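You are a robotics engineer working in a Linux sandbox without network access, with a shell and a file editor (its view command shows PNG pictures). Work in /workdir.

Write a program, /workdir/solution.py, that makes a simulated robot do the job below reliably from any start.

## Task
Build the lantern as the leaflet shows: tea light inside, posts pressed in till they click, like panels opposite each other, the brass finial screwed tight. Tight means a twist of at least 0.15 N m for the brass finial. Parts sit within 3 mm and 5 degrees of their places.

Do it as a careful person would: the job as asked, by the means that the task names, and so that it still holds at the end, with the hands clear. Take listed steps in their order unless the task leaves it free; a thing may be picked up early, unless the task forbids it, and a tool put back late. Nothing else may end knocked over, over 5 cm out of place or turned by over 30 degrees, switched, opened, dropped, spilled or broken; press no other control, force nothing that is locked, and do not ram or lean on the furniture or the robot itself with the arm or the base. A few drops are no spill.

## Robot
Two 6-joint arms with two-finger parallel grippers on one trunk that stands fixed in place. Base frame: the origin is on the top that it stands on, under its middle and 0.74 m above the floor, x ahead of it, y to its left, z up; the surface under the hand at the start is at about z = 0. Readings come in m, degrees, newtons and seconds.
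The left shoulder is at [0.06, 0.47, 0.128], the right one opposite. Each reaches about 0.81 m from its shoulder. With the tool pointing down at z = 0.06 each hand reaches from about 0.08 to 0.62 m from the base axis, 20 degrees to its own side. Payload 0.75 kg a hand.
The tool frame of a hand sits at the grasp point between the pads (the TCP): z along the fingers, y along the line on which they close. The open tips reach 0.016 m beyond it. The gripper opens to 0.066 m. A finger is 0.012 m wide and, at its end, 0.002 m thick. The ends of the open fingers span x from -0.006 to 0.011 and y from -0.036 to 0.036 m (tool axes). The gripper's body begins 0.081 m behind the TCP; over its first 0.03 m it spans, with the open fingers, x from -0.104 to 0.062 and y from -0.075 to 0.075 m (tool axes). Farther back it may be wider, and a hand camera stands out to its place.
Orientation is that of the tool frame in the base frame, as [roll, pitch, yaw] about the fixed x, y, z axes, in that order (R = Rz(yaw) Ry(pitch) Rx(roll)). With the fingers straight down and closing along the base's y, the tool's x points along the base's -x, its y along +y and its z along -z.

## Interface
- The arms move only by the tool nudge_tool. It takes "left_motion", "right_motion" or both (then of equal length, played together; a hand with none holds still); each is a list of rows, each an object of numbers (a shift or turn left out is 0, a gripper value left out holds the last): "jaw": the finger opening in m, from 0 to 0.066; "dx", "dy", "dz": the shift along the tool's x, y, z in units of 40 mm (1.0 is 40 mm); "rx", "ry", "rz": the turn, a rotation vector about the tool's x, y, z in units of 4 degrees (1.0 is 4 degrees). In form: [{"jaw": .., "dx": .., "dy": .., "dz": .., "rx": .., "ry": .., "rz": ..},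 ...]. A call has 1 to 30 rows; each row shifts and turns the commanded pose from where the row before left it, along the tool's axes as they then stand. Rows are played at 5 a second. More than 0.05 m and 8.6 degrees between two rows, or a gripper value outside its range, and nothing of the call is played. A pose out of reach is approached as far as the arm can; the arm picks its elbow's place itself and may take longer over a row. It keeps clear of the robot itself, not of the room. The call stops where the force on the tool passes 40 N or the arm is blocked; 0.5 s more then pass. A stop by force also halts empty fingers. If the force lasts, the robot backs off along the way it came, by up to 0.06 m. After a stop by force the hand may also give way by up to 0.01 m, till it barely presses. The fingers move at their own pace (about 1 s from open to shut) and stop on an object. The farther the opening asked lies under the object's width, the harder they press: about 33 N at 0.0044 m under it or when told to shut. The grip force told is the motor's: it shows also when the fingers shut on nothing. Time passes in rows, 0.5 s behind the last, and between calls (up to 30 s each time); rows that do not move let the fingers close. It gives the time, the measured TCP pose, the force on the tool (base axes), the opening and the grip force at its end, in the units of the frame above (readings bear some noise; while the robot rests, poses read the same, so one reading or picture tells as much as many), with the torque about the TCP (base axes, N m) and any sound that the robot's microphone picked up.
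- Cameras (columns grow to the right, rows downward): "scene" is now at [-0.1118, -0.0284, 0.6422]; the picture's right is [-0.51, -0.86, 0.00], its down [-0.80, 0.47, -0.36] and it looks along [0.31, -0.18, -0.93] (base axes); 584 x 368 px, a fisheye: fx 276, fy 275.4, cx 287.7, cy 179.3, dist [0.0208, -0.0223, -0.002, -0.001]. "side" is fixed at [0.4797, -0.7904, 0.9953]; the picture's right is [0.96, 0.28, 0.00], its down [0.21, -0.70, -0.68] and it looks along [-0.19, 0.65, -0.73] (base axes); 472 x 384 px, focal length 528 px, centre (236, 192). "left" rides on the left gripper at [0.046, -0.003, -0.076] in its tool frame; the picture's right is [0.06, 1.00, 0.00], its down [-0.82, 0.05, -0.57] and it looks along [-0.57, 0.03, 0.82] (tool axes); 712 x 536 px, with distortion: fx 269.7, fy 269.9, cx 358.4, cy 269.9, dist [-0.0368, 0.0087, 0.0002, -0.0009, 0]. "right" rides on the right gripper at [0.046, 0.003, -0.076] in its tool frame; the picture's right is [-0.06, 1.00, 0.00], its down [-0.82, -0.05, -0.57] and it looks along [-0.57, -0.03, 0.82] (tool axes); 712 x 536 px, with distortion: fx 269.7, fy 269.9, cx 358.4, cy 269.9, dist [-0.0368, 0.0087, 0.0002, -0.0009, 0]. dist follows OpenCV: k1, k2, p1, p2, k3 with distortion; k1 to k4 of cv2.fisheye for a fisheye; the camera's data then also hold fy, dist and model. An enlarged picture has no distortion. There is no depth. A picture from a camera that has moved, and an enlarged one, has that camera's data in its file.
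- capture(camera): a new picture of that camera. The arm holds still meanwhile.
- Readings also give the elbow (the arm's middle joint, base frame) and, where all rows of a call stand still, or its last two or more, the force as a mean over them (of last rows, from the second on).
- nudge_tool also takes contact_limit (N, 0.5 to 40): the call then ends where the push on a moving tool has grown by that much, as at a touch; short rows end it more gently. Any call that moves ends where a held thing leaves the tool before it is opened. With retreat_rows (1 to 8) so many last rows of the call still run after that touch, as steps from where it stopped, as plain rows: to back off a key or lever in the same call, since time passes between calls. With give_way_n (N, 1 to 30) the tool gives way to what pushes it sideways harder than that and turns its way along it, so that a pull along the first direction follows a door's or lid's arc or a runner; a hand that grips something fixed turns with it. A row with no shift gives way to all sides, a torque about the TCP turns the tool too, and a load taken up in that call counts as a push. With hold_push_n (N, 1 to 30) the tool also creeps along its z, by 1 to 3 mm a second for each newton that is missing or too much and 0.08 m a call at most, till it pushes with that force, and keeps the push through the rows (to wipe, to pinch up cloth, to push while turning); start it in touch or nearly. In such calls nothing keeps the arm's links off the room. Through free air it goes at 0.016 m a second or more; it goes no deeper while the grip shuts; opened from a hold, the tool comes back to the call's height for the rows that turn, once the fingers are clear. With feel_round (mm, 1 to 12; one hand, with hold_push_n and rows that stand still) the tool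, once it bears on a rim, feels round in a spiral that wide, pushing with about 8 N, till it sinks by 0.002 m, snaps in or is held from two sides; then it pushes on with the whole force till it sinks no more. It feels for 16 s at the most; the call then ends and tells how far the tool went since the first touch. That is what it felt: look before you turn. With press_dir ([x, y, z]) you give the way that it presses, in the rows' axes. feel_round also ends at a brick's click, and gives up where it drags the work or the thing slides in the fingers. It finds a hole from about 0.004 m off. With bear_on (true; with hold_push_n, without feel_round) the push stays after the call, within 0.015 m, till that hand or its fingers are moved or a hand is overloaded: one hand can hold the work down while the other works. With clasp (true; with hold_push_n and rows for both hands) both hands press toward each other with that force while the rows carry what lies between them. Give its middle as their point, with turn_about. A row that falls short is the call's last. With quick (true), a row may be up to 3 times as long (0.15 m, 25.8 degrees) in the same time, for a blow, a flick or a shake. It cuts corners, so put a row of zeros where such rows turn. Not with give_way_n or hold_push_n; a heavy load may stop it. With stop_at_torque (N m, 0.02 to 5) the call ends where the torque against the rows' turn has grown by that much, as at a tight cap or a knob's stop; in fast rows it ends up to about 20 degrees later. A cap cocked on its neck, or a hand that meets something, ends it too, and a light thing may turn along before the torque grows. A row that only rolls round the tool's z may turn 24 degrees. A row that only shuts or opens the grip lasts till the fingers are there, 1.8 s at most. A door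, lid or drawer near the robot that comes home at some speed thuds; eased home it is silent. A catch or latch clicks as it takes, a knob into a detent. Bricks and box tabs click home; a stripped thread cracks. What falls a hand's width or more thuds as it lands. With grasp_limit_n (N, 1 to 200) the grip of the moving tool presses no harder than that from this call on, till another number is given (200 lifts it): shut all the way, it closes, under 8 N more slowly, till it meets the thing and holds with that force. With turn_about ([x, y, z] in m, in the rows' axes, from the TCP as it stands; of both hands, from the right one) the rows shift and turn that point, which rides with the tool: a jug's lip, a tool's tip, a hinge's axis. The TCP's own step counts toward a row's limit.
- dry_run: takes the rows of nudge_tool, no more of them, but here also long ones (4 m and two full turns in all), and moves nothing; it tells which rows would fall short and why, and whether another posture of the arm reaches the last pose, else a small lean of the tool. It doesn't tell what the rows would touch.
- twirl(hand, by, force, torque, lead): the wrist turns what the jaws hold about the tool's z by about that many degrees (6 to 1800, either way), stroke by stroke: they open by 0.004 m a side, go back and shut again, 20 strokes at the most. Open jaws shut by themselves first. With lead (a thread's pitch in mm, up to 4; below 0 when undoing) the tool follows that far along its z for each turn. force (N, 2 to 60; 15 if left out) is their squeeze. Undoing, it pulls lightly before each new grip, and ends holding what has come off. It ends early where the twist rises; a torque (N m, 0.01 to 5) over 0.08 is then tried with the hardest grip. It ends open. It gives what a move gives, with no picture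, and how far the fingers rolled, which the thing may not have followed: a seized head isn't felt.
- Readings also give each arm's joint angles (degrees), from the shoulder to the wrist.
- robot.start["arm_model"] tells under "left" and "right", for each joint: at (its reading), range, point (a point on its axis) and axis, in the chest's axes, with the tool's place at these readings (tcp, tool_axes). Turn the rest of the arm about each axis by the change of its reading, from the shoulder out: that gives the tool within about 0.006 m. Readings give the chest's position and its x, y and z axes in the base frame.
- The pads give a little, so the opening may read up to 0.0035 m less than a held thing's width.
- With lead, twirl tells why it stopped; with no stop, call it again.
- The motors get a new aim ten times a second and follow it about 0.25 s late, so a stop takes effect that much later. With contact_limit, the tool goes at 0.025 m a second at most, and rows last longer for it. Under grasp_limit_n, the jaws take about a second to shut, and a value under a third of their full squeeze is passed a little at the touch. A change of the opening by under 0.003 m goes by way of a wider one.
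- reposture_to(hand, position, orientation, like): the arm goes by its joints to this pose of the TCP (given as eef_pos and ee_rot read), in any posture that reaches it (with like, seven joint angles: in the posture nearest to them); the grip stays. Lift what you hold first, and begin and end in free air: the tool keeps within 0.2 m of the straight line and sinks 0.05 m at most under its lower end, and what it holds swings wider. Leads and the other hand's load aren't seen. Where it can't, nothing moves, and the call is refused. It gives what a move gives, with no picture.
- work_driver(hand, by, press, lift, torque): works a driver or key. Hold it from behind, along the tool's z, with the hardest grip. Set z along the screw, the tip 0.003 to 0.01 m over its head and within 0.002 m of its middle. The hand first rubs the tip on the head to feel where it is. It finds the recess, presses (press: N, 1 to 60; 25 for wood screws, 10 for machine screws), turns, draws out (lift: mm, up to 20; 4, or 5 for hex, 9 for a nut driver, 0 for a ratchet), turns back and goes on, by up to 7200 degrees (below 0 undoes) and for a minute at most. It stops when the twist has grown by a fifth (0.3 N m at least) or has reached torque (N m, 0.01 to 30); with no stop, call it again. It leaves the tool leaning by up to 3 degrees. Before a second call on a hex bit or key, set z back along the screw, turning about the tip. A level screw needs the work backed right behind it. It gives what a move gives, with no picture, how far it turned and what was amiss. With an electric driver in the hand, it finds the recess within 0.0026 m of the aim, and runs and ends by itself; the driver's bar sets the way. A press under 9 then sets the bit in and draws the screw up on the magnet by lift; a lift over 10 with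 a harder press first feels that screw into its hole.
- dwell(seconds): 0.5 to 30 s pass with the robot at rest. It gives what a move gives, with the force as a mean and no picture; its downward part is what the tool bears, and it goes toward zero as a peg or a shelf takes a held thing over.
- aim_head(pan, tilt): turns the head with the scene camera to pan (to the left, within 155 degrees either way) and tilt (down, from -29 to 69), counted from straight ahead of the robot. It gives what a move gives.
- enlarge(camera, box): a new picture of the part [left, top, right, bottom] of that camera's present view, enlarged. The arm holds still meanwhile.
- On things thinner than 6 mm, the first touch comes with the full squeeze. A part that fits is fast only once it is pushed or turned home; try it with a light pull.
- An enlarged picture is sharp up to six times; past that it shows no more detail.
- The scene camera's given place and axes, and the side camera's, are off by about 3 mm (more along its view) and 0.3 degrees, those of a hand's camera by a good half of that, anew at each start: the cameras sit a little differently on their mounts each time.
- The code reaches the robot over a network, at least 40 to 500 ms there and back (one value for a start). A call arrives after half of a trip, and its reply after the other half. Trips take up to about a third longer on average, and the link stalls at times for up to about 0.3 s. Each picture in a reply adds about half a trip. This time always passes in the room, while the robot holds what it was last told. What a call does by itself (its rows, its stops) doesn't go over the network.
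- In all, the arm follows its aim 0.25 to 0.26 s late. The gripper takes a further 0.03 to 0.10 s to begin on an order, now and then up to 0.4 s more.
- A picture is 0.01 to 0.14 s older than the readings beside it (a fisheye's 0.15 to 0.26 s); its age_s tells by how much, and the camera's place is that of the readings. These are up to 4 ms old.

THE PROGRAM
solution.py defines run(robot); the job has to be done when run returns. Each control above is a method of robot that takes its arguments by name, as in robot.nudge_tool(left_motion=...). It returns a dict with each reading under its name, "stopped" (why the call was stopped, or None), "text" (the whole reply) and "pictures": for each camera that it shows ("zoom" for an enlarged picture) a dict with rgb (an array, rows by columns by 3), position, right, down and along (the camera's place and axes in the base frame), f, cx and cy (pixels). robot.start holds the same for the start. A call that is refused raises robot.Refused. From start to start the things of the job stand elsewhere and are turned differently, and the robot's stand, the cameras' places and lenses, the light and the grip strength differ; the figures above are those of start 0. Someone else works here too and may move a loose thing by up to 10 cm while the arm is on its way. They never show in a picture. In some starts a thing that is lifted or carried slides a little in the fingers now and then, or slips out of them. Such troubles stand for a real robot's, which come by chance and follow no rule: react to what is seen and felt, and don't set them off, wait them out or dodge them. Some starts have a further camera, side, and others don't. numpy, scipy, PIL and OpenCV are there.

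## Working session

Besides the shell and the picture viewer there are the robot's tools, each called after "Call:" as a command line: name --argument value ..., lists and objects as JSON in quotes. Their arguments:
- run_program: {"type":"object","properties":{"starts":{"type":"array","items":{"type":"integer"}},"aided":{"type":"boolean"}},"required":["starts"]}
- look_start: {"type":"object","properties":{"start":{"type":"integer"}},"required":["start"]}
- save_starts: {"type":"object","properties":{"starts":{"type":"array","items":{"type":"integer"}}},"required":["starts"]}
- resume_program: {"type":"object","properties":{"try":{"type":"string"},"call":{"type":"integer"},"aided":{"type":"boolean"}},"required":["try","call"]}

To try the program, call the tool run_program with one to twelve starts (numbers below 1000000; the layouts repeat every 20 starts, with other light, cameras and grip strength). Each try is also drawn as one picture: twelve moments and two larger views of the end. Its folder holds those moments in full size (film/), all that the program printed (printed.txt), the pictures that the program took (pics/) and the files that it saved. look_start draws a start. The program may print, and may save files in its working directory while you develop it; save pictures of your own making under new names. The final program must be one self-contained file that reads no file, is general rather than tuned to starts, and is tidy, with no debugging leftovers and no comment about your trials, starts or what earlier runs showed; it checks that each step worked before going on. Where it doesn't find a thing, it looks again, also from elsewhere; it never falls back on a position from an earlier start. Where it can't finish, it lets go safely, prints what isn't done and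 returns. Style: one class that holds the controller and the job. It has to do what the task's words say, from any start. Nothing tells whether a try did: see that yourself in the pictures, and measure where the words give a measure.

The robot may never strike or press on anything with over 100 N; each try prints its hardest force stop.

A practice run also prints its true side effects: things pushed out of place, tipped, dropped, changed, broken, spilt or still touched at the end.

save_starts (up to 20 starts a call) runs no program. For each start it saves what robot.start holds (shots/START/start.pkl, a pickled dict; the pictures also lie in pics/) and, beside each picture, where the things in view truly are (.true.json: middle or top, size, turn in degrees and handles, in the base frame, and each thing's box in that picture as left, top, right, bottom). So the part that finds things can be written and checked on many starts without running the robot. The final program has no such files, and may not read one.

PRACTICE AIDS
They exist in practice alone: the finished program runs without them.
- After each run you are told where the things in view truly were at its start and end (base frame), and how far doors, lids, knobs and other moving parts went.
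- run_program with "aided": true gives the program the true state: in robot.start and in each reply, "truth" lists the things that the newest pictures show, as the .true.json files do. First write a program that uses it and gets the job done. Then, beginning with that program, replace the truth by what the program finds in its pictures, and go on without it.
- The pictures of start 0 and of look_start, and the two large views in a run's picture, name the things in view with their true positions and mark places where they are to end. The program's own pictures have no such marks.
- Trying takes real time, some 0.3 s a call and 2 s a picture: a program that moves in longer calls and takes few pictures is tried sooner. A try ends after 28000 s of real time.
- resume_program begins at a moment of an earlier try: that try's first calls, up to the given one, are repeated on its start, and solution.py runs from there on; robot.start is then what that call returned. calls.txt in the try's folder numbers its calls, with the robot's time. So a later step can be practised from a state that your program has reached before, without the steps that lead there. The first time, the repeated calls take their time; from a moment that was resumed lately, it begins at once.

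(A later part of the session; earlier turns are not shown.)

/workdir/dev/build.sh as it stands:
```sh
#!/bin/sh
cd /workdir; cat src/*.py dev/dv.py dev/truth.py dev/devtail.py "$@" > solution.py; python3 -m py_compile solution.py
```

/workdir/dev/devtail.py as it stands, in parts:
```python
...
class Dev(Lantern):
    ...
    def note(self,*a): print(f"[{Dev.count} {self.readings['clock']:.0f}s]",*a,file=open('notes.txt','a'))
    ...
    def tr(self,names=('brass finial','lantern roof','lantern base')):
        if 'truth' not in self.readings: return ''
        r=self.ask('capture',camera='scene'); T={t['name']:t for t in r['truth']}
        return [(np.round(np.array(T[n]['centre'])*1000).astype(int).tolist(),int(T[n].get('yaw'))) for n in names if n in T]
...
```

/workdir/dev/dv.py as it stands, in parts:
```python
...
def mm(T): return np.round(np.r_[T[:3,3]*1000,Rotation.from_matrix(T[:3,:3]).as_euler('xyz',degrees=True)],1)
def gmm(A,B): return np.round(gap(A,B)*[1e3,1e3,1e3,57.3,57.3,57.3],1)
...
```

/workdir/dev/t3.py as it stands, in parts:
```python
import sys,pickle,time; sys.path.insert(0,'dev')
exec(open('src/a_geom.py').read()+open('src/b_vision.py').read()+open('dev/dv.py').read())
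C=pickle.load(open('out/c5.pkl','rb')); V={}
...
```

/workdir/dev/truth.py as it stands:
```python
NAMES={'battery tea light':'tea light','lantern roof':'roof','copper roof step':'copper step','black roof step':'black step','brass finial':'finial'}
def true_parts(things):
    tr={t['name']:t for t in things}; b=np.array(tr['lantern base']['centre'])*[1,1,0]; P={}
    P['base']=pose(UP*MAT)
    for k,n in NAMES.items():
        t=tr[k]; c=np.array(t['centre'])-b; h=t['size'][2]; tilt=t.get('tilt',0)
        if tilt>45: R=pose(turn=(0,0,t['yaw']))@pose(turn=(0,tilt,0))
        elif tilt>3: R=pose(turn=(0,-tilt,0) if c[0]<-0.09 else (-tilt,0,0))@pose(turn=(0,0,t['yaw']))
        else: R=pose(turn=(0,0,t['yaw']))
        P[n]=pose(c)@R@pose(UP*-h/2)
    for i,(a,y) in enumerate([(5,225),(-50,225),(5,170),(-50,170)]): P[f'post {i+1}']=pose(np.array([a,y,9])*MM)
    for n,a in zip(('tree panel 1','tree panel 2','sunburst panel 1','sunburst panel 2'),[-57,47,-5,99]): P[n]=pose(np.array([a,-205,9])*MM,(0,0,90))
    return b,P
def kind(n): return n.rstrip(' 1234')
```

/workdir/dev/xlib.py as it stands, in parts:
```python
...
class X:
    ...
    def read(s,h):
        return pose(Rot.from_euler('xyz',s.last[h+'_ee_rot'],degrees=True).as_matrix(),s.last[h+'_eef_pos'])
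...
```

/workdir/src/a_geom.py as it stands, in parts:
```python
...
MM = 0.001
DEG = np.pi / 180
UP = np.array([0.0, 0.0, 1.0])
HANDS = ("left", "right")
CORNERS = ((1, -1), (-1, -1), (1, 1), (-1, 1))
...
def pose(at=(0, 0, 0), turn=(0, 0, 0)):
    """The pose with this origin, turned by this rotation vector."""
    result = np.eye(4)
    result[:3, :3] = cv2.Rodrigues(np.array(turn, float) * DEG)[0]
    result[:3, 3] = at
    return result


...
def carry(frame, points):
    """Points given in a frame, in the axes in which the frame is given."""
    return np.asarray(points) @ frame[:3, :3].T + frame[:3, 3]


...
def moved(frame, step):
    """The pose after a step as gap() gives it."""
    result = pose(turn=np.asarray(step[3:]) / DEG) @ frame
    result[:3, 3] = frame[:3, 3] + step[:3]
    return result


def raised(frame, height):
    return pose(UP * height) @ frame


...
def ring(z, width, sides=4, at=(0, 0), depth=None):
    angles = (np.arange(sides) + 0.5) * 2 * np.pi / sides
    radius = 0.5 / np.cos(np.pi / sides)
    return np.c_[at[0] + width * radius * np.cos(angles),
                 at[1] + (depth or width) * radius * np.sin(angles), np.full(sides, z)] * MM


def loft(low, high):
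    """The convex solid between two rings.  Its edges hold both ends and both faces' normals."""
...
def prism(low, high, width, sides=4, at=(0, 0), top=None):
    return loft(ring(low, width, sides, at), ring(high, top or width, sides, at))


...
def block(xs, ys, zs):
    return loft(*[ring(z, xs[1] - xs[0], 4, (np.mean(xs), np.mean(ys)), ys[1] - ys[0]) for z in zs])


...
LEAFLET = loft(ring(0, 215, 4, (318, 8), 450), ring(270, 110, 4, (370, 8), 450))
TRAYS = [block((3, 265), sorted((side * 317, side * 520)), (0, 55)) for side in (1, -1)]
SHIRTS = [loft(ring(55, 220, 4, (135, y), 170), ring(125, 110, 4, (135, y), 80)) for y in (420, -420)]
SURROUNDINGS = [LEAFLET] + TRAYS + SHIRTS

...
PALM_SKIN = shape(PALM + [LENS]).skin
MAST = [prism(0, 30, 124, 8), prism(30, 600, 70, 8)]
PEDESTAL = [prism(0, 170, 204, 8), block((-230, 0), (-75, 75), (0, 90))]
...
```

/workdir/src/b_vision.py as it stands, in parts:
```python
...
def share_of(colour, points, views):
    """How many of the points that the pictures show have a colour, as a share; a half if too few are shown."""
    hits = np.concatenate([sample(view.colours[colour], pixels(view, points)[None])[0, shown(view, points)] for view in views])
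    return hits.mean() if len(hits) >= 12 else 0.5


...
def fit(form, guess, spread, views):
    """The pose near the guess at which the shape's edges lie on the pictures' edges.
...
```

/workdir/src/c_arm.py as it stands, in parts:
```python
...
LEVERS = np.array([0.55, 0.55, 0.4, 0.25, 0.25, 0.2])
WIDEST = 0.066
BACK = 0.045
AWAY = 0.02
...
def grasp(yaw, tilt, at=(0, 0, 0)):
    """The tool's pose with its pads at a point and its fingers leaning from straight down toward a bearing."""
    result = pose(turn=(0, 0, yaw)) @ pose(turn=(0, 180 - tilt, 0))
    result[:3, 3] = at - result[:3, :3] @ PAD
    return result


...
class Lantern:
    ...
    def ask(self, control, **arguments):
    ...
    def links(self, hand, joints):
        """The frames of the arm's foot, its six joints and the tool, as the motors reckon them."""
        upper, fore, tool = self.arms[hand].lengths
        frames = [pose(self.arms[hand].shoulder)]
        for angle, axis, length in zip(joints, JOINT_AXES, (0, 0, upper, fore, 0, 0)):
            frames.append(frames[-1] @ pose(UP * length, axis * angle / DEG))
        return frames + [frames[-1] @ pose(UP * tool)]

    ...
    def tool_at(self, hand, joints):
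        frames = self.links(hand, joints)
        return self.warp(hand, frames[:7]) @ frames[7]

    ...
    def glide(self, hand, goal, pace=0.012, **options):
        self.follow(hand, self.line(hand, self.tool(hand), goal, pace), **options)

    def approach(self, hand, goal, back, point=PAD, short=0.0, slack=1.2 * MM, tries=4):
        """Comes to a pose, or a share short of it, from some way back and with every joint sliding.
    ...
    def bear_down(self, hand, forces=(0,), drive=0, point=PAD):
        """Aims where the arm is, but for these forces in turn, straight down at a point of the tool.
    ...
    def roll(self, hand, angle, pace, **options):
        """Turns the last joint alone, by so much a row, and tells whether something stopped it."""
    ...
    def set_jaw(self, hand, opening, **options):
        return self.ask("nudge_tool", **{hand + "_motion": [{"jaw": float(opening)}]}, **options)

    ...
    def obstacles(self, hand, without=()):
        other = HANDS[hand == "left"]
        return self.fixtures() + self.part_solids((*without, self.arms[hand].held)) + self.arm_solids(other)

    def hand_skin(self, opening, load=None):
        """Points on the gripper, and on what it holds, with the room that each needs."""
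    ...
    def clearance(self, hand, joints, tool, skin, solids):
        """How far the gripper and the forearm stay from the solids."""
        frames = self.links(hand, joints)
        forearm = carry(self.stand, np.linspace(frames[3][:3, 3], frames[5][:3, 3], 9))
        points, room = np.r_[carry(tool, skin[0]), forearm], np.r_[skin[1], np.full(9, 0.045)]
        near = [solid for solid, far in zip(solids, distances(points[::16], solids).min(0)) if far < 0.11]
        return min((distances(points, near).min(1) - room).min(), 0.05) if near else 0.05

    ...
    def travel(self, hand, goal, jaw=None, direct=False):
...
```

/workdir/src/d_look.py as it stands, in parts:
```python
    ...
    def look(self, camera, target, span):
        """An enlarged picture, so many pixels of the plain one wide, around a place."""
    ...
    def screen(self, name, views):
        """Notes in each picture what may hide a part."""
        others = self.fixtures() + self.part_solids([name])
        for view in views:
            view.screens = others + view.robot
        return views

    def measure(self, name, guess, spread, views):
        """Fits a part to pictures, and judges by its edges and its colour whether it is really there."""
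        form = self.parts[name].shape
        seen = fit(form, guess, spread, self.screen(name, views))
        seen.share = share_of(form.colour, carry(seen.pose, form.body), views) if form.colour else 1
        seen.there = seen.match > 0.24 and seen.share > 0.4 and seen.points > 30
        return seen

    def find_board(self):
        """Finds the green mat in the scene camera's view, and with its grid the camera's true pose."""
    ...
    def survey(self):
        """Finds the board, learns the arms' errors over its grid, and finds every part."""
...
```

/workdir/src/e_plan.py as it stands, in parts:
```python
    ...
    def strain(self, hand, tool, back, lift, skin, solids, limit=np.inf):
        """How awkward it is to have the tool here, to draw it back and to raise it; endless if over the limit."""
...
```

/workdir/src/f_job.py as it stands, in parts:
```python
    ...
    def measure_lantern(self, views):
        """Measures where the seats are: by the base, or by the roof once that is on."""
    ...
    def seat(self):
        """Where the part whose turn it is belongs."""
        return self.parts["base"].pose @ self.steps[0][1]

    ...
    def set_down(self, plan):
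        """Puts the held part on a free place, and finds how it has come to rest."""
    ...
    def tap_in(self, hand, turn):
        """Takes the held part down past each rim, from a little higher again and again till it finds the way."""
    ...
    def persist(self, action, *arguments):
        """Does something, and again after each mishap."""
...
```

View /workdir/out/a.png

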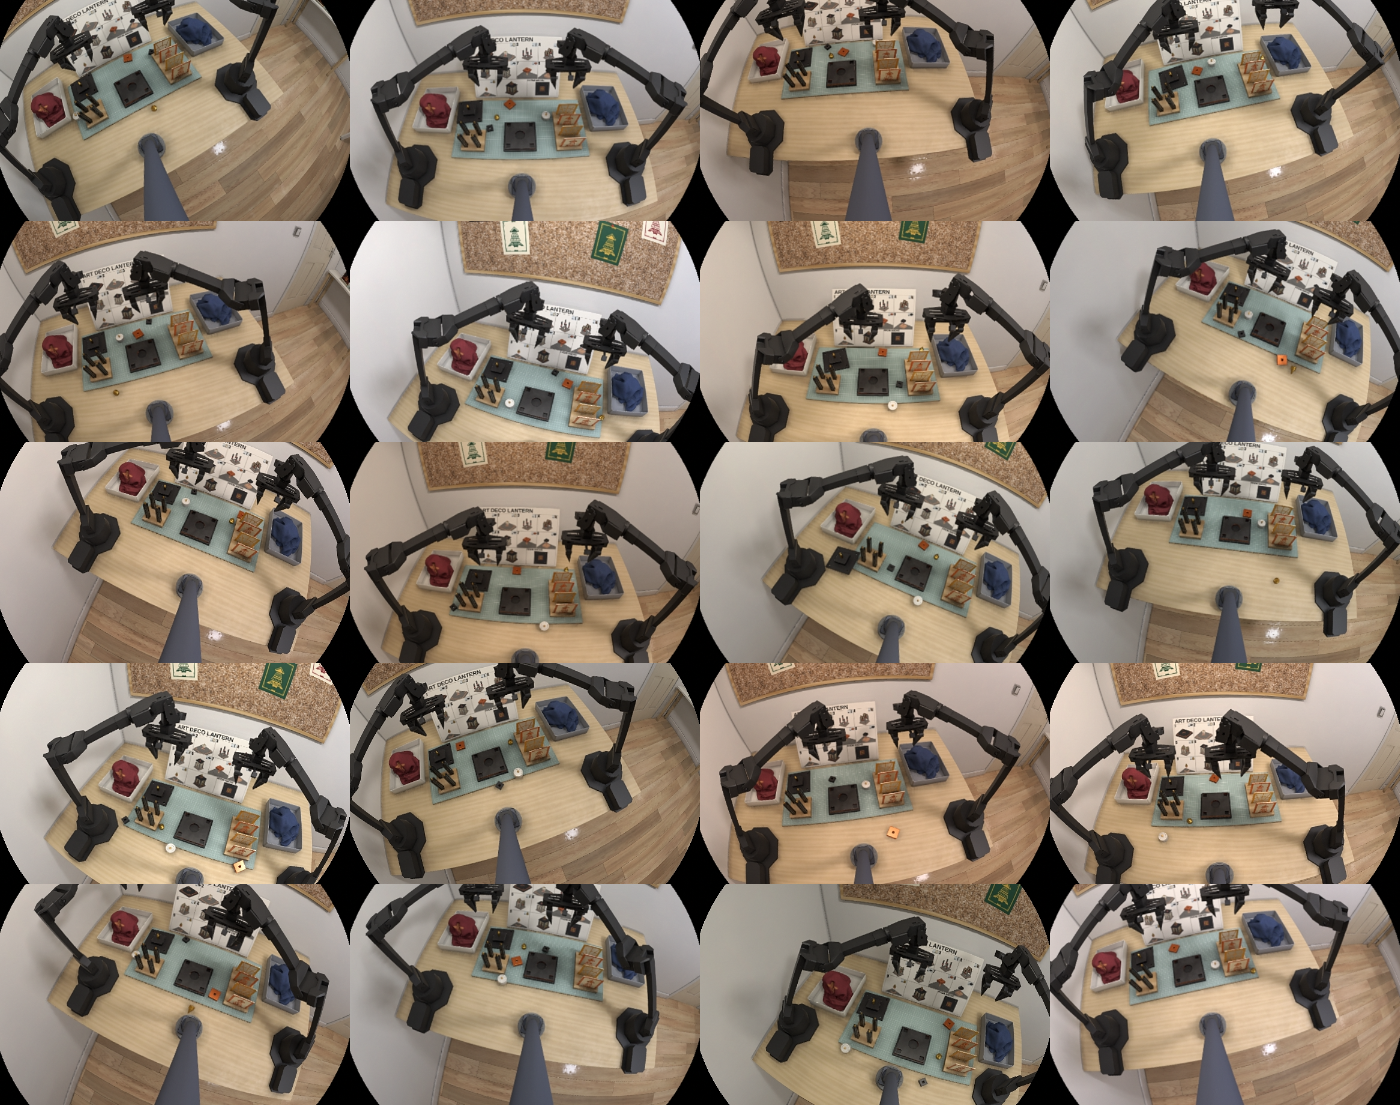

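```bash
cd /workdir; export OMP_NUM_THREADS=1; python3 - <<'E'
def sub(p,a,b):
    s=open(p).read(); assert a in s,a; open(p,'w').write(s.replace(a,b))
sub('src/a_geom.py','MAST = [prism(0, 30, 124, 8), prism(30, 600, 70, 8)]','MAST = [prism(0, 30, 124, 8), prism(30, 135, 64, 8), loft(ring(135, 64, 8), ring(420, 64, 8, (-105, 0)))]')
sub('src/a_geom.py','SURROUNDINGS = [LEAFLET] + TRAYS + SHIRTS','WALLS = [block((-900, 900), (655, 700), (0, 900)), block((450, 500), (-900, 900), (0, 900))]\nSURROUNDINGS = [LEAFLET] + TRAYS + SHIRTS + WALLS')
sub('src/c_arm.py','''        """How far the gripper and the forearm stay from the solids."""
        frames = self.links(hand, joints)
        forearm = carry(self.stand, np.linspace(frames[3][:3, 3], frames[5][:3, 3], 9))
        points, room = np.r_[carry(tool, skin[0]), forearm], np.r_[skin[1], np.full(9, 0.045)]
''','''        """How far the elbow, the forearm and the gripper stay from the solids."""
        frames = self.links(hand, joints)
        arm = carry(self.stand, np.r_[carry(frames[2], [ELBOW]), np.linspace(frames[3][:3, 3], frames[5][:3, 3], 9)])
        points, room = np.r_[arm, carry(tool, skin[0])], np.r_[np.full(10, 0.045), skin[1]]
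''')
sub('src/c_arm.py','WIDEST = 0.066\n','ELBOW = (-0.06, 0, 0.295)\nWIDEST = 0.066\n')
sub('src/d_look.py','''        form = self.parts[name].shape
        seen = fit(form, guess, spread, self.screen(name, views))
        seen.share = share_of(form.colour, carry(seen.pose, form.body), views) if form.colour else 1
        seen.there = seen.match > 0.24 and seen.share > 0.4 and seen.points > 30
''','''        form = self.parts[name].shape
        seen = fit(form, guess, spread, self.screen(name, views))
        loose = form.colour and self.parts[name].seat is None
        seen.share = share_of(form.colour, carry(seen.pose, form.body), views) if loose else 1
        telling = form.colour in ("copper", "brass") and seen.share > 0.75
        seen.there = seen.match > (0.17 if telling else 0.24) and seen.share > 0.4 and seen.points > 30
''')
E
cat > dev/f1.py <<'E'
def main(x):
    x.survey()
    x.steps=[(k,pose(UP*z*MM)) for k,z in(('roof',22.2),('copper step',44.2),('black step',56.2),('finial',68.2))]
    while len(x.steps)>1: x.persist(x.fit_next)
    x.persist(x.fetch)
    while x.plan_in_hand.detour: x.set_down(x.plan_in_hand); x.plan_in_hand or x.persist(x.fetch)
    plan=x.plan_in_hand; h=plan.hand; o=HANDS[h=='left']; arm=x.arms[h]; x.tap_in(h,plan.turn); axis=(plan.goal@plan.grip)[:3,2]
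    for k in range(7):
        x.regrip(h,axis)
        for _ in range(3): x.bear_down(h,(4,)); x.roll(h,99,16)
        x.note('stroke',k,x.tr())
    def regrip(q6):
        x.bear_down(h); x.set_jaw(h,0.04); arm.held=None
        tool=moved(x.tool(h),np.r_[0,0,0,np.cross(x.tool(h)[:3,2],axis)]); tool[2,3]=x.seat()[2,3]+0.026; x.glide(h,tool,0.004)
        x.roll(h,q6-arm.planned[5]/DEG+1e-3,20); tool=x.tool_at(h,arm.planned)
        x.measure_lantern([x.look(h,x.seat()[:3,3],560)]); tool[:3,3]=carry(x.seat(),UP*0.021)
        x.approach(h,tool,UP*0.005,np.zeros(3),slack=1.0*MM)
    regrip(0)
    roof=x.parts['roof']; skin=x.hand_skin(0); solids=x.obstacles(o)
    opts=[(x.strain(o,t,0.02,0.02,skin,solids)-tilt/20,t) for cx,cy in CORNERS for tilt in(45,55,65) for yaw in range(0,360,15) for t in[roof.pose@grasp(yaw,tilt,np.array([50*cx,50*cy,18.5])*MM)]]
    s,t=min(opts,key=lambda a:a[0]); x.note('HOLD',s,mm(t))
    if s<np.inf:
        x.travel(o,raised(t,0.02),0); x.approach(o,t,UP*0.008)
        for f in(3,3,3,3,6,9,12,15,18): x.bear_down(o,(f,f),1)
        x.note('held',gmm(t,x.tool(o)),x.readings[o+'_wrist_force'])
    def rel():
        T={t['name']:t for t in x.ask('capture',camera='scene')['truth']}
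        return (T['brass finial']['yaw']-T['lantern roof']['yaw'])%360,T['lantern roof']['yaw'],T['brass finial']['centre'][2]
    def stroke(way,step,n,stop=9):
        regrip(-way*12); x.bear_down(h); x.set_jaw(h,0); arm.held='finial'; x.bear_down(h,(4,)); r0=rel(); out=[]; top=0
        for i in range(n):
            x.roll(h,way*step,step); tq=x.readings[h+'_wrist_torque'][2]; top=max(top,tq*way); r=rel(); out.append(f"{r[0]:.0f}:{tq:.2f}")
            slip=abs(step*(i+1)-abs((r[0]-r0[0]+180)%360-180))
            if slip>14 or top>stop: break
        x.note('STROKE',way,f'{r0[0]:.0f}',' '.join(out),'roof',r0[1],r[1],'z',r[2],gmm(x.seat(),x.tool(h))[:3],x.readings[h+'_width'])
        return abs((r[0]-r0[0]+180)%360-180),top
    loosen=x.robot.start['left_eef_pos'][0]*1e4%2<1; stuck=0
    for k in range(22):
        went,top=stroke(1,3,10,0.4 if loosen else 9)
        if loosen and top>0.4: stroke(-1,2,12); loosen=False
        stuck=stuck+1 if went<2 else 0
        if stuck>=3: break
    for k in range(3): stroke(-1,3,10)
E
sh dev/build.sh dev/f1.py
```

```text
(no output)
```

Call:
run_program --starts '[221,224,228,225,234,237]' --aided true

```text
start 221: the program ran to its end; ended at 899 s after 560 calls; force stops 0; side effects: ln finial is still touched; picture: runs/031_start221/film.png
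truly, at the start (base frame, m): battery tea light middle [0.31, -0.112, 0.029], turned -65.0 degrees; copper tree panel middle [0.158, -0.2, 0.061], turned -90.0 degrees; gold sunburst panel middle [0.21, -0.2, 0.061], turned -90.0 degrees; copper tree panel middle [0.262, -0.2, 0.061], turned -90.0 degrees; gold sunburst panel middle [0.314, -0.2, 0.061], turned -90.0 degrees; lantern roof middle [0.347, 0.245, 0.038], turned -85.0 degrees; copper roof step middle [0.384, 0.053, 0.015], turned -44.0 degrees; black roof step middle [0.255, 0.137, 0.015], turned 15.0 degrees; grooved post middle [0.165, 0.175, 0.071], turned -90.0 degrees; grooved post middle [0.22, 0.175, 0.071], turned -90.0 degrees; grooved post middle [0.165, 0.23, 0.071], turned -90.0 degrees; grooved post middle [0.22, 0.23, 0.071], turned -90.0 degrees; brass finial middle [0.31, 0.11, 0.027], turned 3.0 degrees; lantern project board middle [0.265, 0.005, 0.015], turned -90.0 degrees; lantern base middle [0.215, 0.005, 0.02], turned -90.0 degrees; lantern leaflet middle [0.53, 0.019, 0.133], turned -90.0 degrees
truly, at the end (base frame, m): battery tea light middle [0.31, -0.112, 0.029], turned -65.0 degrees; copper tree panel middle [0.157, -0.2, 0.061], turned -90.0 degrees; gold sunburst panel middle [0.209, -0.2, 0.061], turned -90.0 degrees; copper tree panel middle [0.261, -0.2, 0.061], turned -90.0 degrees; gold sunburst panel middle [0.313, -0.2, 0.061], turned -90.0 degrees; lantern roof middle [0.221, 0.019, 0.06], turned 149.0 degrees; copper roof step middle [0.222, 0.018, 0.059], turned -121.0 degrees; black roof step middle [0.222, 0.018, 0.071], turned -32.0 degrees; grooved post middle [0.165, 0.175, 0.071], turned -90.0 degrees; grooved post middle [0.22, 0.175, 0.071],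 turned -90.0 degrees; grooved post middle [0.165, 0.23, 0.071], turned -90.0 degrees; grooved post middle [0.22, 0.23, 0.071], turned -90.0 degrees; brass finial middle [0.221, 0.019, 0.095], turned -31.0 degrees; lantern base middle [0.215, 0.005, 0.02], turned -90.0 degrees; lantern project board middle [0.265, 0.005, 0.015], turned -90.0 degrees; blue t-shirt middle [0.359, -0.409, 0.038]
real 1822

start 224: the program ran to its end; ended at 689 s after 571 calls; force stops 0; side effects: ln finial is still touched; picture: runs/031_start224/film.png
truly, at the start (base frame, m): battery tea light middle [0.38, 0.09, 0.029], turned -43.0 degrees; copper tree panel middle [0.208, -0.2, 0.061], turned -90.0 degrees; gold sunburst panel middle [0.26, -0.2, 0.061], turned -90.0 degrees; copper tree panel middle [0.312, -0.2, 0.061], turned -90.0 degrees; gold sunburst panel middle [0.364, -0.2, 0.061], turned -90.0 degrees; lantern roof middle [0.387, 0.227, 0.038], turned -87.0 degrees; copper roof step middle [0.382, 0.001, 0.015], turned -71.0 degrees; black roof step middle [0.44, -0.066, 0.015], turned 162.0 degrees; grooved post middle [0.215, 0.175, 0.071], turned -90.0 degrees; grooved post middle [0.27, 0.175, 0.071], turned -90.0 degrees; grooved post middle [0.215, 0.23, 0.071], turned -90.0 degrees; grooved post middle [0.27, 0.23, 0.071], turned -90.0 degrees; brass finial middle [0.129, 0.151, 0.018], turned 176.0 degrees; lantern project board middle [0.315, 0.005, 0.015], turned -90.0 degrees; lantern base middle [0.265, 0.005, 0.02], turned -90.0 degrees; lantern leaflet middle [0.575, 0.005, 0.133], turned -90.0 degrees
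truly, at the end (base frame, m): battery tea light middle [0.38, 0.09, 0.029], turned -43.0 degrees; copper tree panel middle [0.206, -0.2, 0.061], turned -90.0 degrees; gold sunburst panel middle [0.258, -0.2, 0.061], turned -90.0 degrees; copper tree panel middle [0.31, -0.2, 0.061], turned -90.0 degrees; gold sunburst panel middle [0.362, -0.2, 0.061], turned -90.0 degrees; lantern roof middle [0.263, 0.01, 0.06], turned 147.0 degrees; copper roof step middle [0.264, 0.01, 0.059], turned -33.0 degrees; black roof step middle [0.263, 0.01, 0.071], turned -124.0 degrees; grooved post middle [0.215, 0.175, 0.071], turned -90.0 degrees; grooved post middle [0.27, 0.175, 0.071], turned -90.0 degrees; grooved post middle [0.215, 0.23, 0.071], turned -90.0 degrees; grooved post middle [0.27, 0.23, 0.071], turned -90.0 degrees; brass finial middle [0.263, 0.01, 0.095], turned -170.0 degrees; lantern base middle [0.265, 0.005, 0.02], turned -90.0 degrees; lantern project board middle [0.315, 0.005, 0.015], turned -90.0 degrees; blue t-shirt middle [0.409, -0.41, 0.038]
real 1546

start 228: the program ran to its end; ended at 684 s after 646 calls; force stops 0; side effects: ln finial is still touched; picture: runs/031_start228/film.png
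truly, at the start (base frame, m): battery tea light middle [0.361, 0.158, 0.029], turned 1.0 degrees; copper tree panel middle [0.208, -0.15, 0.061], turned -90.0 degrees; gold sunburst panel middle [0.26, -0.15, 0.061], turned -90.0 degrees; copper tree panel middle [0.312, -0.15, 0.061], turned -90.0 degrees; gold sunburst panel middle [0.364, -0.15, 0.061], turned -90.0 degrees; lantern roof middle [0.387, 0.277, 0.038], turned -87.0 degrees; copper roof step middle [0.413, -0.116, 0.015], turned 174.0 degrees; black roof step middle [0.447, 0.146, 0.015], turned 10.0 degrees; grooved post middle [0.215, 0.225, 0.071], turned -90.0 degrees; grooved post middle [0.27, 0.225, 0.071], turned -90.0 degrees; grooved post middle [0.215, 0.28, 0.071], turned -90.0 degrees; grooved post middle [0.27, 0.28, 0.071], turned -90.0 degrees; brass finial middle [0.358, -0.074, 0.027], turned 99.0 degrees; lantern base middle [0.265, 0.055, 0.02], turned -90.0 degrees; lantern project board middle [0.315, 0.055, 0.015], turned -90.0 degrees; blue t-shirt middle [0.409, -0.359, 0.038]
truly, at the end (base frame, m): battery tea light middle [0.361, 0.158, 0.029], turned 1.0 degrees; copper tree panel middle [0.207, -0.15, 0.061], turned -90.0 degrees; gold sunburst panel middle [0.259, -0.15, 0.061], turned -90.0 degrees; copper tree panel middle [0.311, -0.15, 0.061], turned -90.0 degrees; gold sunburst panel middle [0.363, -0.15, 0.061], turned -90.0 degrees; lantern roof middle [0.256, 0.064, 0.06], turned 70.0 degrees; copper roof step middle [0.256, 0.063, 0.059], turned -20.0 degrees; black roof step middle [0.256, 0.064, 0.071], turned 159.0 degrees; grooved post middle [0.215, 0.225, 0.071], turned -90.0 degrees; grooved post middle [0.27, 0.225, 0.071], turned -90.0 degrees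; grooved post middle [0.215, 0.28, 0.071], turned -90.0 degrees; grooved post middle [0.27, 0.28, 0.071], turned -90.0 degrees; brass finial middle [0.256, 0.064, 0.095], turned -19.0 degrees; lantern base middle [0.265, 0.054, 0.02], turned -90.0 degrees; lantern project board middle [0.315, 0.055, 0.015], turned -90.0 degrees; blue t-shirt middle [0.409, -0.359, 0.038]
real 1716

start 225: the program ran to its end; ended at 858 s after 556 calls; force stops 0; side effects: ln finial is still touched; picture: runs/031_start225/film.png
truly, at the start (base frame, m): battery tea light middle [0.179, 0.159, 0.029], turned -71.0 degrees; copper tree panel middle [0.158, -0.15, 0.061], turned -90.0 degrees; gold sunburst panel middle [0.21, -0.15, 0.061], turned -90.0 degrees; copper tree panel middle [0.262, -0.15, 0.061], turned -90.0 degrees; gold sunburst panel middle [0.314, -0.15, 0.061], turned -90.0 degrees; lantern roof middle [0.337, 0.277, 0.038], turned -87.0 degrees; copper roof step middle [0.346, -0.062, 0.015], turned 165.0 degrees; black roof step middle [0.394, 0.006, 0.015], turned 160.0 degrees; grooved post middle [0.165, 0.225, 0.071], turned -90.0 degrees; grooved post middle [0.22, 0.225, 0.071], turned -90.0 degrees; grooved post middle [0.165, 0.28, 0.071], turned -90.0 degrees; grooved post middle [0.22, 0.28, 0.071], turned -90.0 degrees; brass finial middle [0.205, -0.234, 0.027], turned -147.0 degrees; lantern leaflet middle [0.525, 0.055, 0.133], turned -90.0 degrees; lantern base middle [0.215, 0.055, 0.02], turned -90.0 degrees; lantern project board middle [0.265, 0.055, 0.015], turned -90.0 degrees
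truly, at the end (base frame, m): battery tea light middle [0.179, 0.159, 0.029], turned -71.0 degrees; copper tree panel middle [0.156, -0.15, 0.061], turned -90.0 degrees; gold sunburst panel middle [0.208, -0.15, 0.061], turned -90.0 degrees; copper tree panel middle [0.26, -0.15, 0.061], turned -90.0 degrees; gold sunburst panel middle [0.312, -0.15, 0.061], turned -90.0 degrees; lantern roof middle [0.2, 0.014, 0.06], turned -130.0 degrees; copper roof step middle [0.201, 0.014, 0.059], turned 140.0 degrees; black roof step middle [0.201, 0.014, 0.071], turned 139.0 degrees; grooved post middle [0.165, 0.225, 0.071], turned -90.0 degrees; grooved post middle [0.22, 0.225, 0.071], turned -90.0 degrees; grooved post middle [0.165, 0.28, 0.071], turned -90.0 degrees; grooved post middle [0.22, 0.28, 0.071], turned -90.0 degrees; brass finial middle [0.2, 0.014, 0.095], turned 110.0 degrees; lantern base middle [0.215, 0.056, 0.02], turned -90.0 degrees; lantern project board middle [0.265, 0.055, 0.015], turned -90.0 degrees; red t-shirt middle [0.35, 0.479, 0.039]
real 1911

start 234: the program ran to its end; ended at 742 s after 257 calls; force stops 0; side effects: none; picture: runs/031_start234/film.png
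truly, at the start (base frame, m): battery tea light middle [0.316, -0.054, 0.029], turned 127.0 degrees; copper tree panel middle [0.208, -0.15, 0.061], turned -90.0 degrees; gold sunburst panel middle [0.26, -0.15, 0.061], turned -90.0 degrees; copper tree panel middle [0.312, -0.15, 0.061], turned -90.0 degrees; gold sunburst panel middle [0.364, -0.15, 0.061], turned -90.0 degrees; lantern roof middle [0.387, 0.277, 0.038], turned -87.0 degrees; copper roof step middle [0.082, -0.13, 0.006], turned -33.0 degrees; black roof step middle [0.38, 0.102, 0.015], turned -118.0 degrees; grooved post middle [0.215, 0.225, 0.071], turned -90.0 degrees; grooved post middle [0.27, 0.225, 0.071], turned -90.0 degrees; grooved post middle [0.215, 0.28, 0.071], turned -90.0 degrees; grooved post middle [0.27, 0.28, 0.071], turned -90.0 degrees; brass finial middle [0.427, -0.197, 0.027], turned 3.0 degrees; lantern base middle [0.265, 0.055, 0.02], turned -90.0 degrees; lantern project board middle [0.315, 0.055, 0.015], turned -90.0 degrees; lantern leaflet middle [0.579, 0.063, 0.133], turned -91.0 degrees
truly, at the end (base frame, m): battery tea light middle [0.316, -0.054, 0.029], turned 127.0 degrees; copper tree panel middle [0.208, -0.15, 0.061], turned -90.0 degrees; gold sunburst panel middle [0.26, -0.15, 0.061], turned -90.0 degrees; copper tree panel middle [0.312, -0.15, 0.061], turned -90.0 degrees; gold sunburst panel middle [0.364, -0.15, 0.061], turned -90.0 degrees; lantern roof middle [0.264, 0.055, 0.06], turned 180.0 degrees; copper roof step middle [0.082, -0.13, 0.006], turned -33.0 degrees; black roof step middle [0.38, 0.102, 0.015], turned -118.0 degrees; grooved post middle [0.215, 0.225, 0.071], turned -90.0 degrees; grooved post middle [0.27, 0.225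, 0.071], turned -90.0 degrees; grooved post middle [0.215, 0.28, 0.071], turned -90.0 degrees; grooved post middle [0.27, 0.28, 0.071], turned -90.0 degrees; brass finial middle [0.427, -0.197, 0.027], turned 3.0 degrees; red t-shirt middle [0.4, 0.479, 0.039]; lantern base middle [0.265, 0.055, 0.02], turned -90.0 degrees; white shirt tray middle [0.405, 0.475, 0.025], turned -90.0 degrees
CRASH
real 1112

start 237: the program ran to its end; ended at 663 s after 535 calls; force stops 0; side effects: ln finial is still touched; picture: runs/031_start237/film.png
truly, at the start (base frame, m): battery tea light middle [0.168, 0.154, 0.029], turned 153.0 degrees; copper tree panel middle [0.208, -0.2, 0.061], turned -90.0 degrees; gold sunburst panel middle [0.26, -0.2, 0.061], turned -90.0 degrees; copper tree panel middle [0.312, -0.2, 0.061], turned -90.0 degrees; gold sunburst panel middle [0.364, -0.2, 0.061], turned -90.0 degrees; lantern roof middle [0.387, 0.227, 0.038], turned -87.0 degrees; copper roof step middle [0.272, 0.115, 0.015], turned -153.0 degrees; black roof step middle [0.365, -0.002, 0.015], turned 165.0 degrees; grooved post middle [0.215, 0.175, 0.071], turned -90.0 degrees; grooved post middle [0.27, 0.175, 0.071], turned -90.0 degrees; grooved post middle [0.215, 0.23, 0.071], turned -90.0 degrees; grooved post middle [0.27, 0.23, 0.071], turned -90.0 degrees; brass finial middle [0.356, 0.1, 0.027], turned 0.0 degrees; lantern project board middle [0.315, 0.005, 0.015], turned -90.0 degrees; lantern base middle [0.265, 0.005, 0.02], turned -90.0 degrees; lantern leaflet middle [0.575, 0.005, 0.133], turned -90.0 degrees
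truly, at the end (base frame, m): battery tea light middle [0.168, 0.154, 0.029], turned 153.0 degrees; copper tree panel middle [0.207, -0.2, 0.061], turned -90.0 degrees; gold sunburst panel middle [0.259, -0.2, 0.061], turned -90.0 degrees; copper tree panel middle [0.311, -0.2, 0.061], turned -90.0 degrees; gold sunburst panel middle [0.363, -0.2, 0.061], turned -90.0 degrees; lantern roof middle [0.267, 0.031, 0.06], turned 147.0 degrees; copper roof step middle [0.267, 0.031, 0.059], turned -123.0 degrees; black roof step middle [0.267, 0.031, 0.071], turned 56.0 degrees; grooved post middle [0.215, 0.175, 0.071], turned -90.0 degrees; grooved post middle [0.27, 0.175, 0.071], turned -90.0 degrees; grooved post middle [0.215, 0.23, 0.071], turned -90.0 degrees; grooved post middle [0.27, 0.23, 0.071], turned -90.0 degrees; brass finial middle [0.267, 0.031, 0.095], turned -52.0 degrees; lantern base middle [0.265, 0.005, 0.02], turned -90.0 degrees; lantern project board middle [0.315, 0.005, 0.015], turned -90.0 degrees; blue t-shirt middle [0.409, -0.41, 0.038]
real 1552
```

```bash
cd /workdir; for s in 221 224 228 237; do echo == $s; sed 's/  */ /g; s/\[ /[/g' runs/031_start$s/notes.txt | grep -E "STROKE|HOLD|held|MISHAP|HEARD|STOP" | sed 's/:0\./:./g; s/:-0\./:-./g' | cut -c1-190 | head -22; done
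```

```text
== 221
[246 520s] HOLD inf [35.8 -50.7 56.8 180. 45.1 168.1]
[277 555s] STROKE 1 300 297:.15 294:.11 291:.15 288:.11 285:.16 282:.17 279:.11 276:.12 273:.15 269:.09 roof 161.0 161.0 z 0.095 [0.2 1.2 21.3] 0.0215
[309 592s] STROKE 1 270 267:.15 264:.14 261:.12 258:.13 255:.13 252:.15 249:.16 246:.14 243:.13 240:.12 roof 161.0 161.0 z 0.095 [0.3 0.8 20.4] 0.0232
[340 627s] STROKE 1 243 240:.15 238:.14 234:.15 231:.15 228:.11 226:.13 222:.11 220:.15 217:.18 214:.16 roof 161.0 161.0 z 0.095 [-0.3 1.5 20.6] 0.0218
[372 664s] STROKE 1 214 212:.14 208:.12 206:.16 202:.16 199:.21 196:.16 195:.21 191:.24 189:.26 186:.27 roof 161.0 159.0 z 0.095 [-0.1 1.5 21.7] 0.0224
[399 698s] STROKE 1 185 183:.32 182:.35 181:.27 181:.21 180:.28 180:.28 180:.16 roof 160.0 153.0 z 0.095 [0.1 1. 19. ] 0.0224
[423 728s] STROKE 1 180 179:.33 178:.34 178:.39 178:.37 177:.37 177:.32 roof 153.0 140.0 z 0.095 [0.1 0.5 21.7] 0.0226
[445 756s] STROKE 1 176 177:.29 176:.29 177:.29 176:.23 176:.30 roof 141.0 129.0 z 0.095 [0.6 1. 20.8] 0.0218
[466 781s] STROKE 1 176 176:.27 176:.23 176:.15 176:.05 176:.20 roof 129.0 126.0 z 0.095 [0.1 1. 20.2] 0.0218
[487 806s] STROKE 1 176 176:.28 176:.25 176:.28 175:.26 176:.17 roof 126.0 119.0 z 0.095 [0. 0.9 20.5] 0.0226
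[511 836s] STROKE -1 175 175:-.29 176:-.37 176:-.26 177:-.28 178:-.26 177:-.29 roof 123.0 138.0 z 0.095 [0.1 0.6 20.3] 0.0216
[535 866s] STROKE -1 177 178:-.20 178:-.21 178:-.22 178:-.20 178:-.13 178:-.08 roof 138.0 142.0 z 0.095 [0.1 0.4 20.5] 0.022
[560 898s] STROKE -1 178 178:-.30 179:-.29 179:-.29 179:-.25 180:-.18 180:-.17 roof 142.0 149.0 z 0.095 [0.1 -0.2 20.5] 0.0227
== 224
[29 78s] MISHAP the roof has moved
[263 455s] HOLD inf [30.8 -56.4 56.8 -180. 45.2 168. ]
[296 479s] STROKE 1 158 156:.17 153:.14 150:.17 147:.18 143:.13 140:.15 138:.15 135:.16 131:.17 129:.15 roof 168.0 168.0 z 0.095 [-0. -0.1 19.5] 0.0216
[329 504s] STROKE 1 129 126:.17 123:.13 120:.19 118:.15 114:.16 111:.17 108:.13 105:.17 102:.18 99:.14 roof 168.0 168.0 z 0.095 [0.3 -0. 21.4] 0.0228
[361 526s] STROKE 1 99 97:.17 94:.16 91:.14 88:.17 85:.14 82:.19 79:.17 76:.19 73:.15 70:.17 roof 168.0 168.0 z 0.095 [0.1 -0.1 21.9] 0.0229
[391 546s] STROKE 1 70 68:.15 65:.20 62:.20 59:.21 56:.25 53:.27 50:.29 47:.34 44:.36 43:.25 roof 168.0 166.0 z 0.095 [1. 0.7 20.8] 0.0223
[414 564s] STROKE 1 43 43:.28 42:.35 42:.32 42:.31 42:.30 42:.26 roof 166.0 152.0 z 0.095 [0.9 0.9 21.3] 0.0229
[439 585s] STROKE 1 42 42:.29 42:.34 41:.27 42:.37 41:.31 40:.38 roof 152.0 138.0 z 0.095 [0.1 -0.8 21. ] 0.0223
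[460 601s] STROKE 1 40 40:.13 41:.22 40:.30 40:.18 40:.27 roof 138.0 132.0 z 0.095 [-0.4 -0.1 21.1] 0.0227
[480 615s] STROKE 1 40 40:.26 40:.16 40:.25 40:.26 40:.30 roof 132.0 123.0 z 0.095 [0.6 -1.6 19.7] 0.0229
[501 632s] STROKE 1 40 40:.30 39:.24 39:.28 40:.32 40:.26 roof 123.0 110.0 z 0.095 [0.5 0.2 20.5] 0.0232
[526 653s] STROKE -1 39 39:-.35 39:-.34 39:-.32 40:-.36 40:-.32 40:-.28 roof 110.0 120.0 z 0.095 [-0.5 0.5 21.8] 0.0231
[550 672s] STROKE -1 40 41:-.32 41:-.38 41:-.33 42:-.34 42:-.26 43:-.25 roof 120.0 134.0 z 0.095 [-0.4 1.1 20.5] 0.0225
[571 688s] STROKE -1 43 43:-.13 43:-.16 42:-.26 43:-.21 43:-.16 roof 133.0 147.0 z 0.095 [-0.5 2. 19.5] 0.022
== 228
[263 432s] HOLD inf [40.2 -51.9 56.8 180. 45. 175.7]
[294 452s] STROKE 1 122 119:.09 116:.11 113:.12 110:.08 108:.17 105:.16 102:.16 98:.16 95:.13 93:.15 roof 96.0 96.0 z 0.095 [-0.2 1.5 21.5] 0.0228
[324 469s] STROKE 1 96 94:.15 92:.13 89:.11 86:.20 83:.13 81:.14 78:.10 75:.13 72:.10 69:.12 roof 97.0 95.0 z 0.095 [-0.9 1.3 21.8] 0.0215
[357 492s] STROKE 1 64 61:.15 58:.18 55:.10 52:.15 49:.16 46:.13 43:.14 40:.11 37:.16 34:.14 roof 96.0 96.0 z 0.095 [0. 0.4 21.6] 0.0216
[387 510s] STROKE 1 34 32:.13 29:.13 26:.13 23:.14 20:.12 17:.16 14:.13 11:.17 8:.12 5:.12 roof 95.0 95.0 z 0.095 [0. 0.4 21.8] 0.0231
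[417 527s] STROKE 1 5 5:.15 5:.13 2:.12 359:.11 356:.12 353:.14 350:.10 347:.12 344:.13 341:.10 roof 95.0 95.0 z 0.095 [0.3 -0.8 20.7] 0.0214
[449 548s] STROKE 1 341 338:.15 335:.09 333:.16 329:.16 326:.12 324:.11 321:.11 317:.10 314:.10 311:.09 roof 95.0 95.0 z 0.095 [-0.2 -0.4 20.5] 0.0228
[480 568s] STROKE 1 312 309:.11 306:.13 303:.13 300:.13 297:.17 294:.18 291:.17 288:.17 286:.21 285:.16 roof 95.0 95.0 z 0.095 [-0.4 -0.5 21.3] 0.0228
[512 589s] STROKE 1 285 282:.23 280:.32 277:.30 274:.35 273:.30 272:.28 272:.38 272:.37 271:.32 271:.33 roof 95.0 80.0 z 0.095 [0. 0.1 20.1] 0.0216
[532 603s] STROKE 1 271 271:.24 271:.23 271:.23 270:.26 271:.25 roof 80.0 67.0 z 0.095 [0.1 0.1 19.8] 0.023
[557 622s] STROKE 1 271 270:.32 271:.27 270:.27 269:.27 270:.31 270:.24 roof 64.0 48.0 z 0.095 [1.1 -0.6 21.4] 0.0215
[579 636s] STROKE 1 270 270:.12 269:.14 269:.17 269:.20 269:.23 269:.26 roof 48.0 44.0 z 0.095 [1.2 1. 20.7] 0.0217
[602 653s] STROKE -1 269 269:-.26 270:-.24 270:-.35 270:-.30 270:-.41 270:-.27 roof 42.0 57.0 z 0.095 [0.1 -0.2 21.5] 0.0218
[625 669s] STROKE -1 270 270:-.21 270:-.26 270:-.26 271:-.22 271:-.16 271:-.05 roof 57.0 64.0 z 0.095 [-0.4 1.9 21. ] 0.0221
[646 684s] STROKE -1 271 271:-.29 271:-.29 271:-.23 271:-.24 271:-.21 roof 60.0 70.0 z 0.095 [-0.2 2.2 21.4] 0.0231
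== 237
[51 127s] MISHAP the copper step has moved
[239 414s] HOLD inf [24. -43.1 56.6 179.9 45.2 161.7]
[272 442s] STROKE 1 299 297:.15 294:.14 291:.16 288:.12 285:.12 282:.15 279:.17 276:.14 273:.15 270:.15 roof 162.0 162.0 z 0.095 [-1.5 1.6 22.6] 0.0224
[305 469s] STROKE 1 263 261:.19 258:.13 255:.12 252:.18 249:.13 246:.16 243:.18 240:.15 237:.11 234:.20 roof 162.0 162.0 z 0.095 [0.5 0.5 19.1] 0.0216
[338 496s] STROKE 1 234 232:.15 229:.16 225:.16 222:.16 219:.09 216:.16 213:.14 210:.13 207:.11 204:.09 roof 162.0 162.0 z 0.095 [-0.1 0.5 21.5] 0.0228
[369 520s] STROKE 1 208 205:.14 202:.14 199:.16 196:.17 193:.16 191:.14 187:.19 186:.19 183:.14 180:.19 roof 163.0 162.0 z 0.095 [0.1 1.1 21. ] 0.0216
[401 546s] STROKE 1 180 177:.22 174:.25 171:.26 168:.24 166:.35 164:.32 163:.41 163:.32 162:.42 161:.38 roof 162.0 151.0 z 0.095 [0.5 -0.2 20.8] 0.0222
[422 564s] STROKE 1 161 161:.30 161:.28 161:.08 161:.22 161:.19 roof 151.0 148.0 z 0.095 [-0.9 1.5 19.3] 0.0215
[445 585s] STROKE 1 160 161:.26 161:.24 161:.22 160:.27 160:.19 roof 149.0 136.0 z 0.095 [-0.3 2.7 23.4] 0.0231
[468 607s] STROKE 1 160 160:.37 160:.30 160:.42 160:.34 160:.36 roof 135.0 121.0 z 0.095 [0. 0.6 20.9] 0.0223
[492 628s] STROKE -1 159 160:-.27 160:-.22 160:-.20 160:-.18 160:-.14 160:-.21 roof 121.0 123.0 z 0.095 [-0.2 0.4 19.9] 0.0217
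[515 647s] STROKE -1 159 160:-.31 161:-.29 160:-.25 161:-.23 160:-.20 161:-.23 roof 123.0 133.0 z 0.095 [0.8 0.8 20. ] 0.0229
[535 663s] STROKE -1 161 161:-.24 161:-.29 161:-.33 161:-.28 161:-.34 roof 133.0 147.0 z 0.095 [-0.4 0.9 21.2] 0.0227
```

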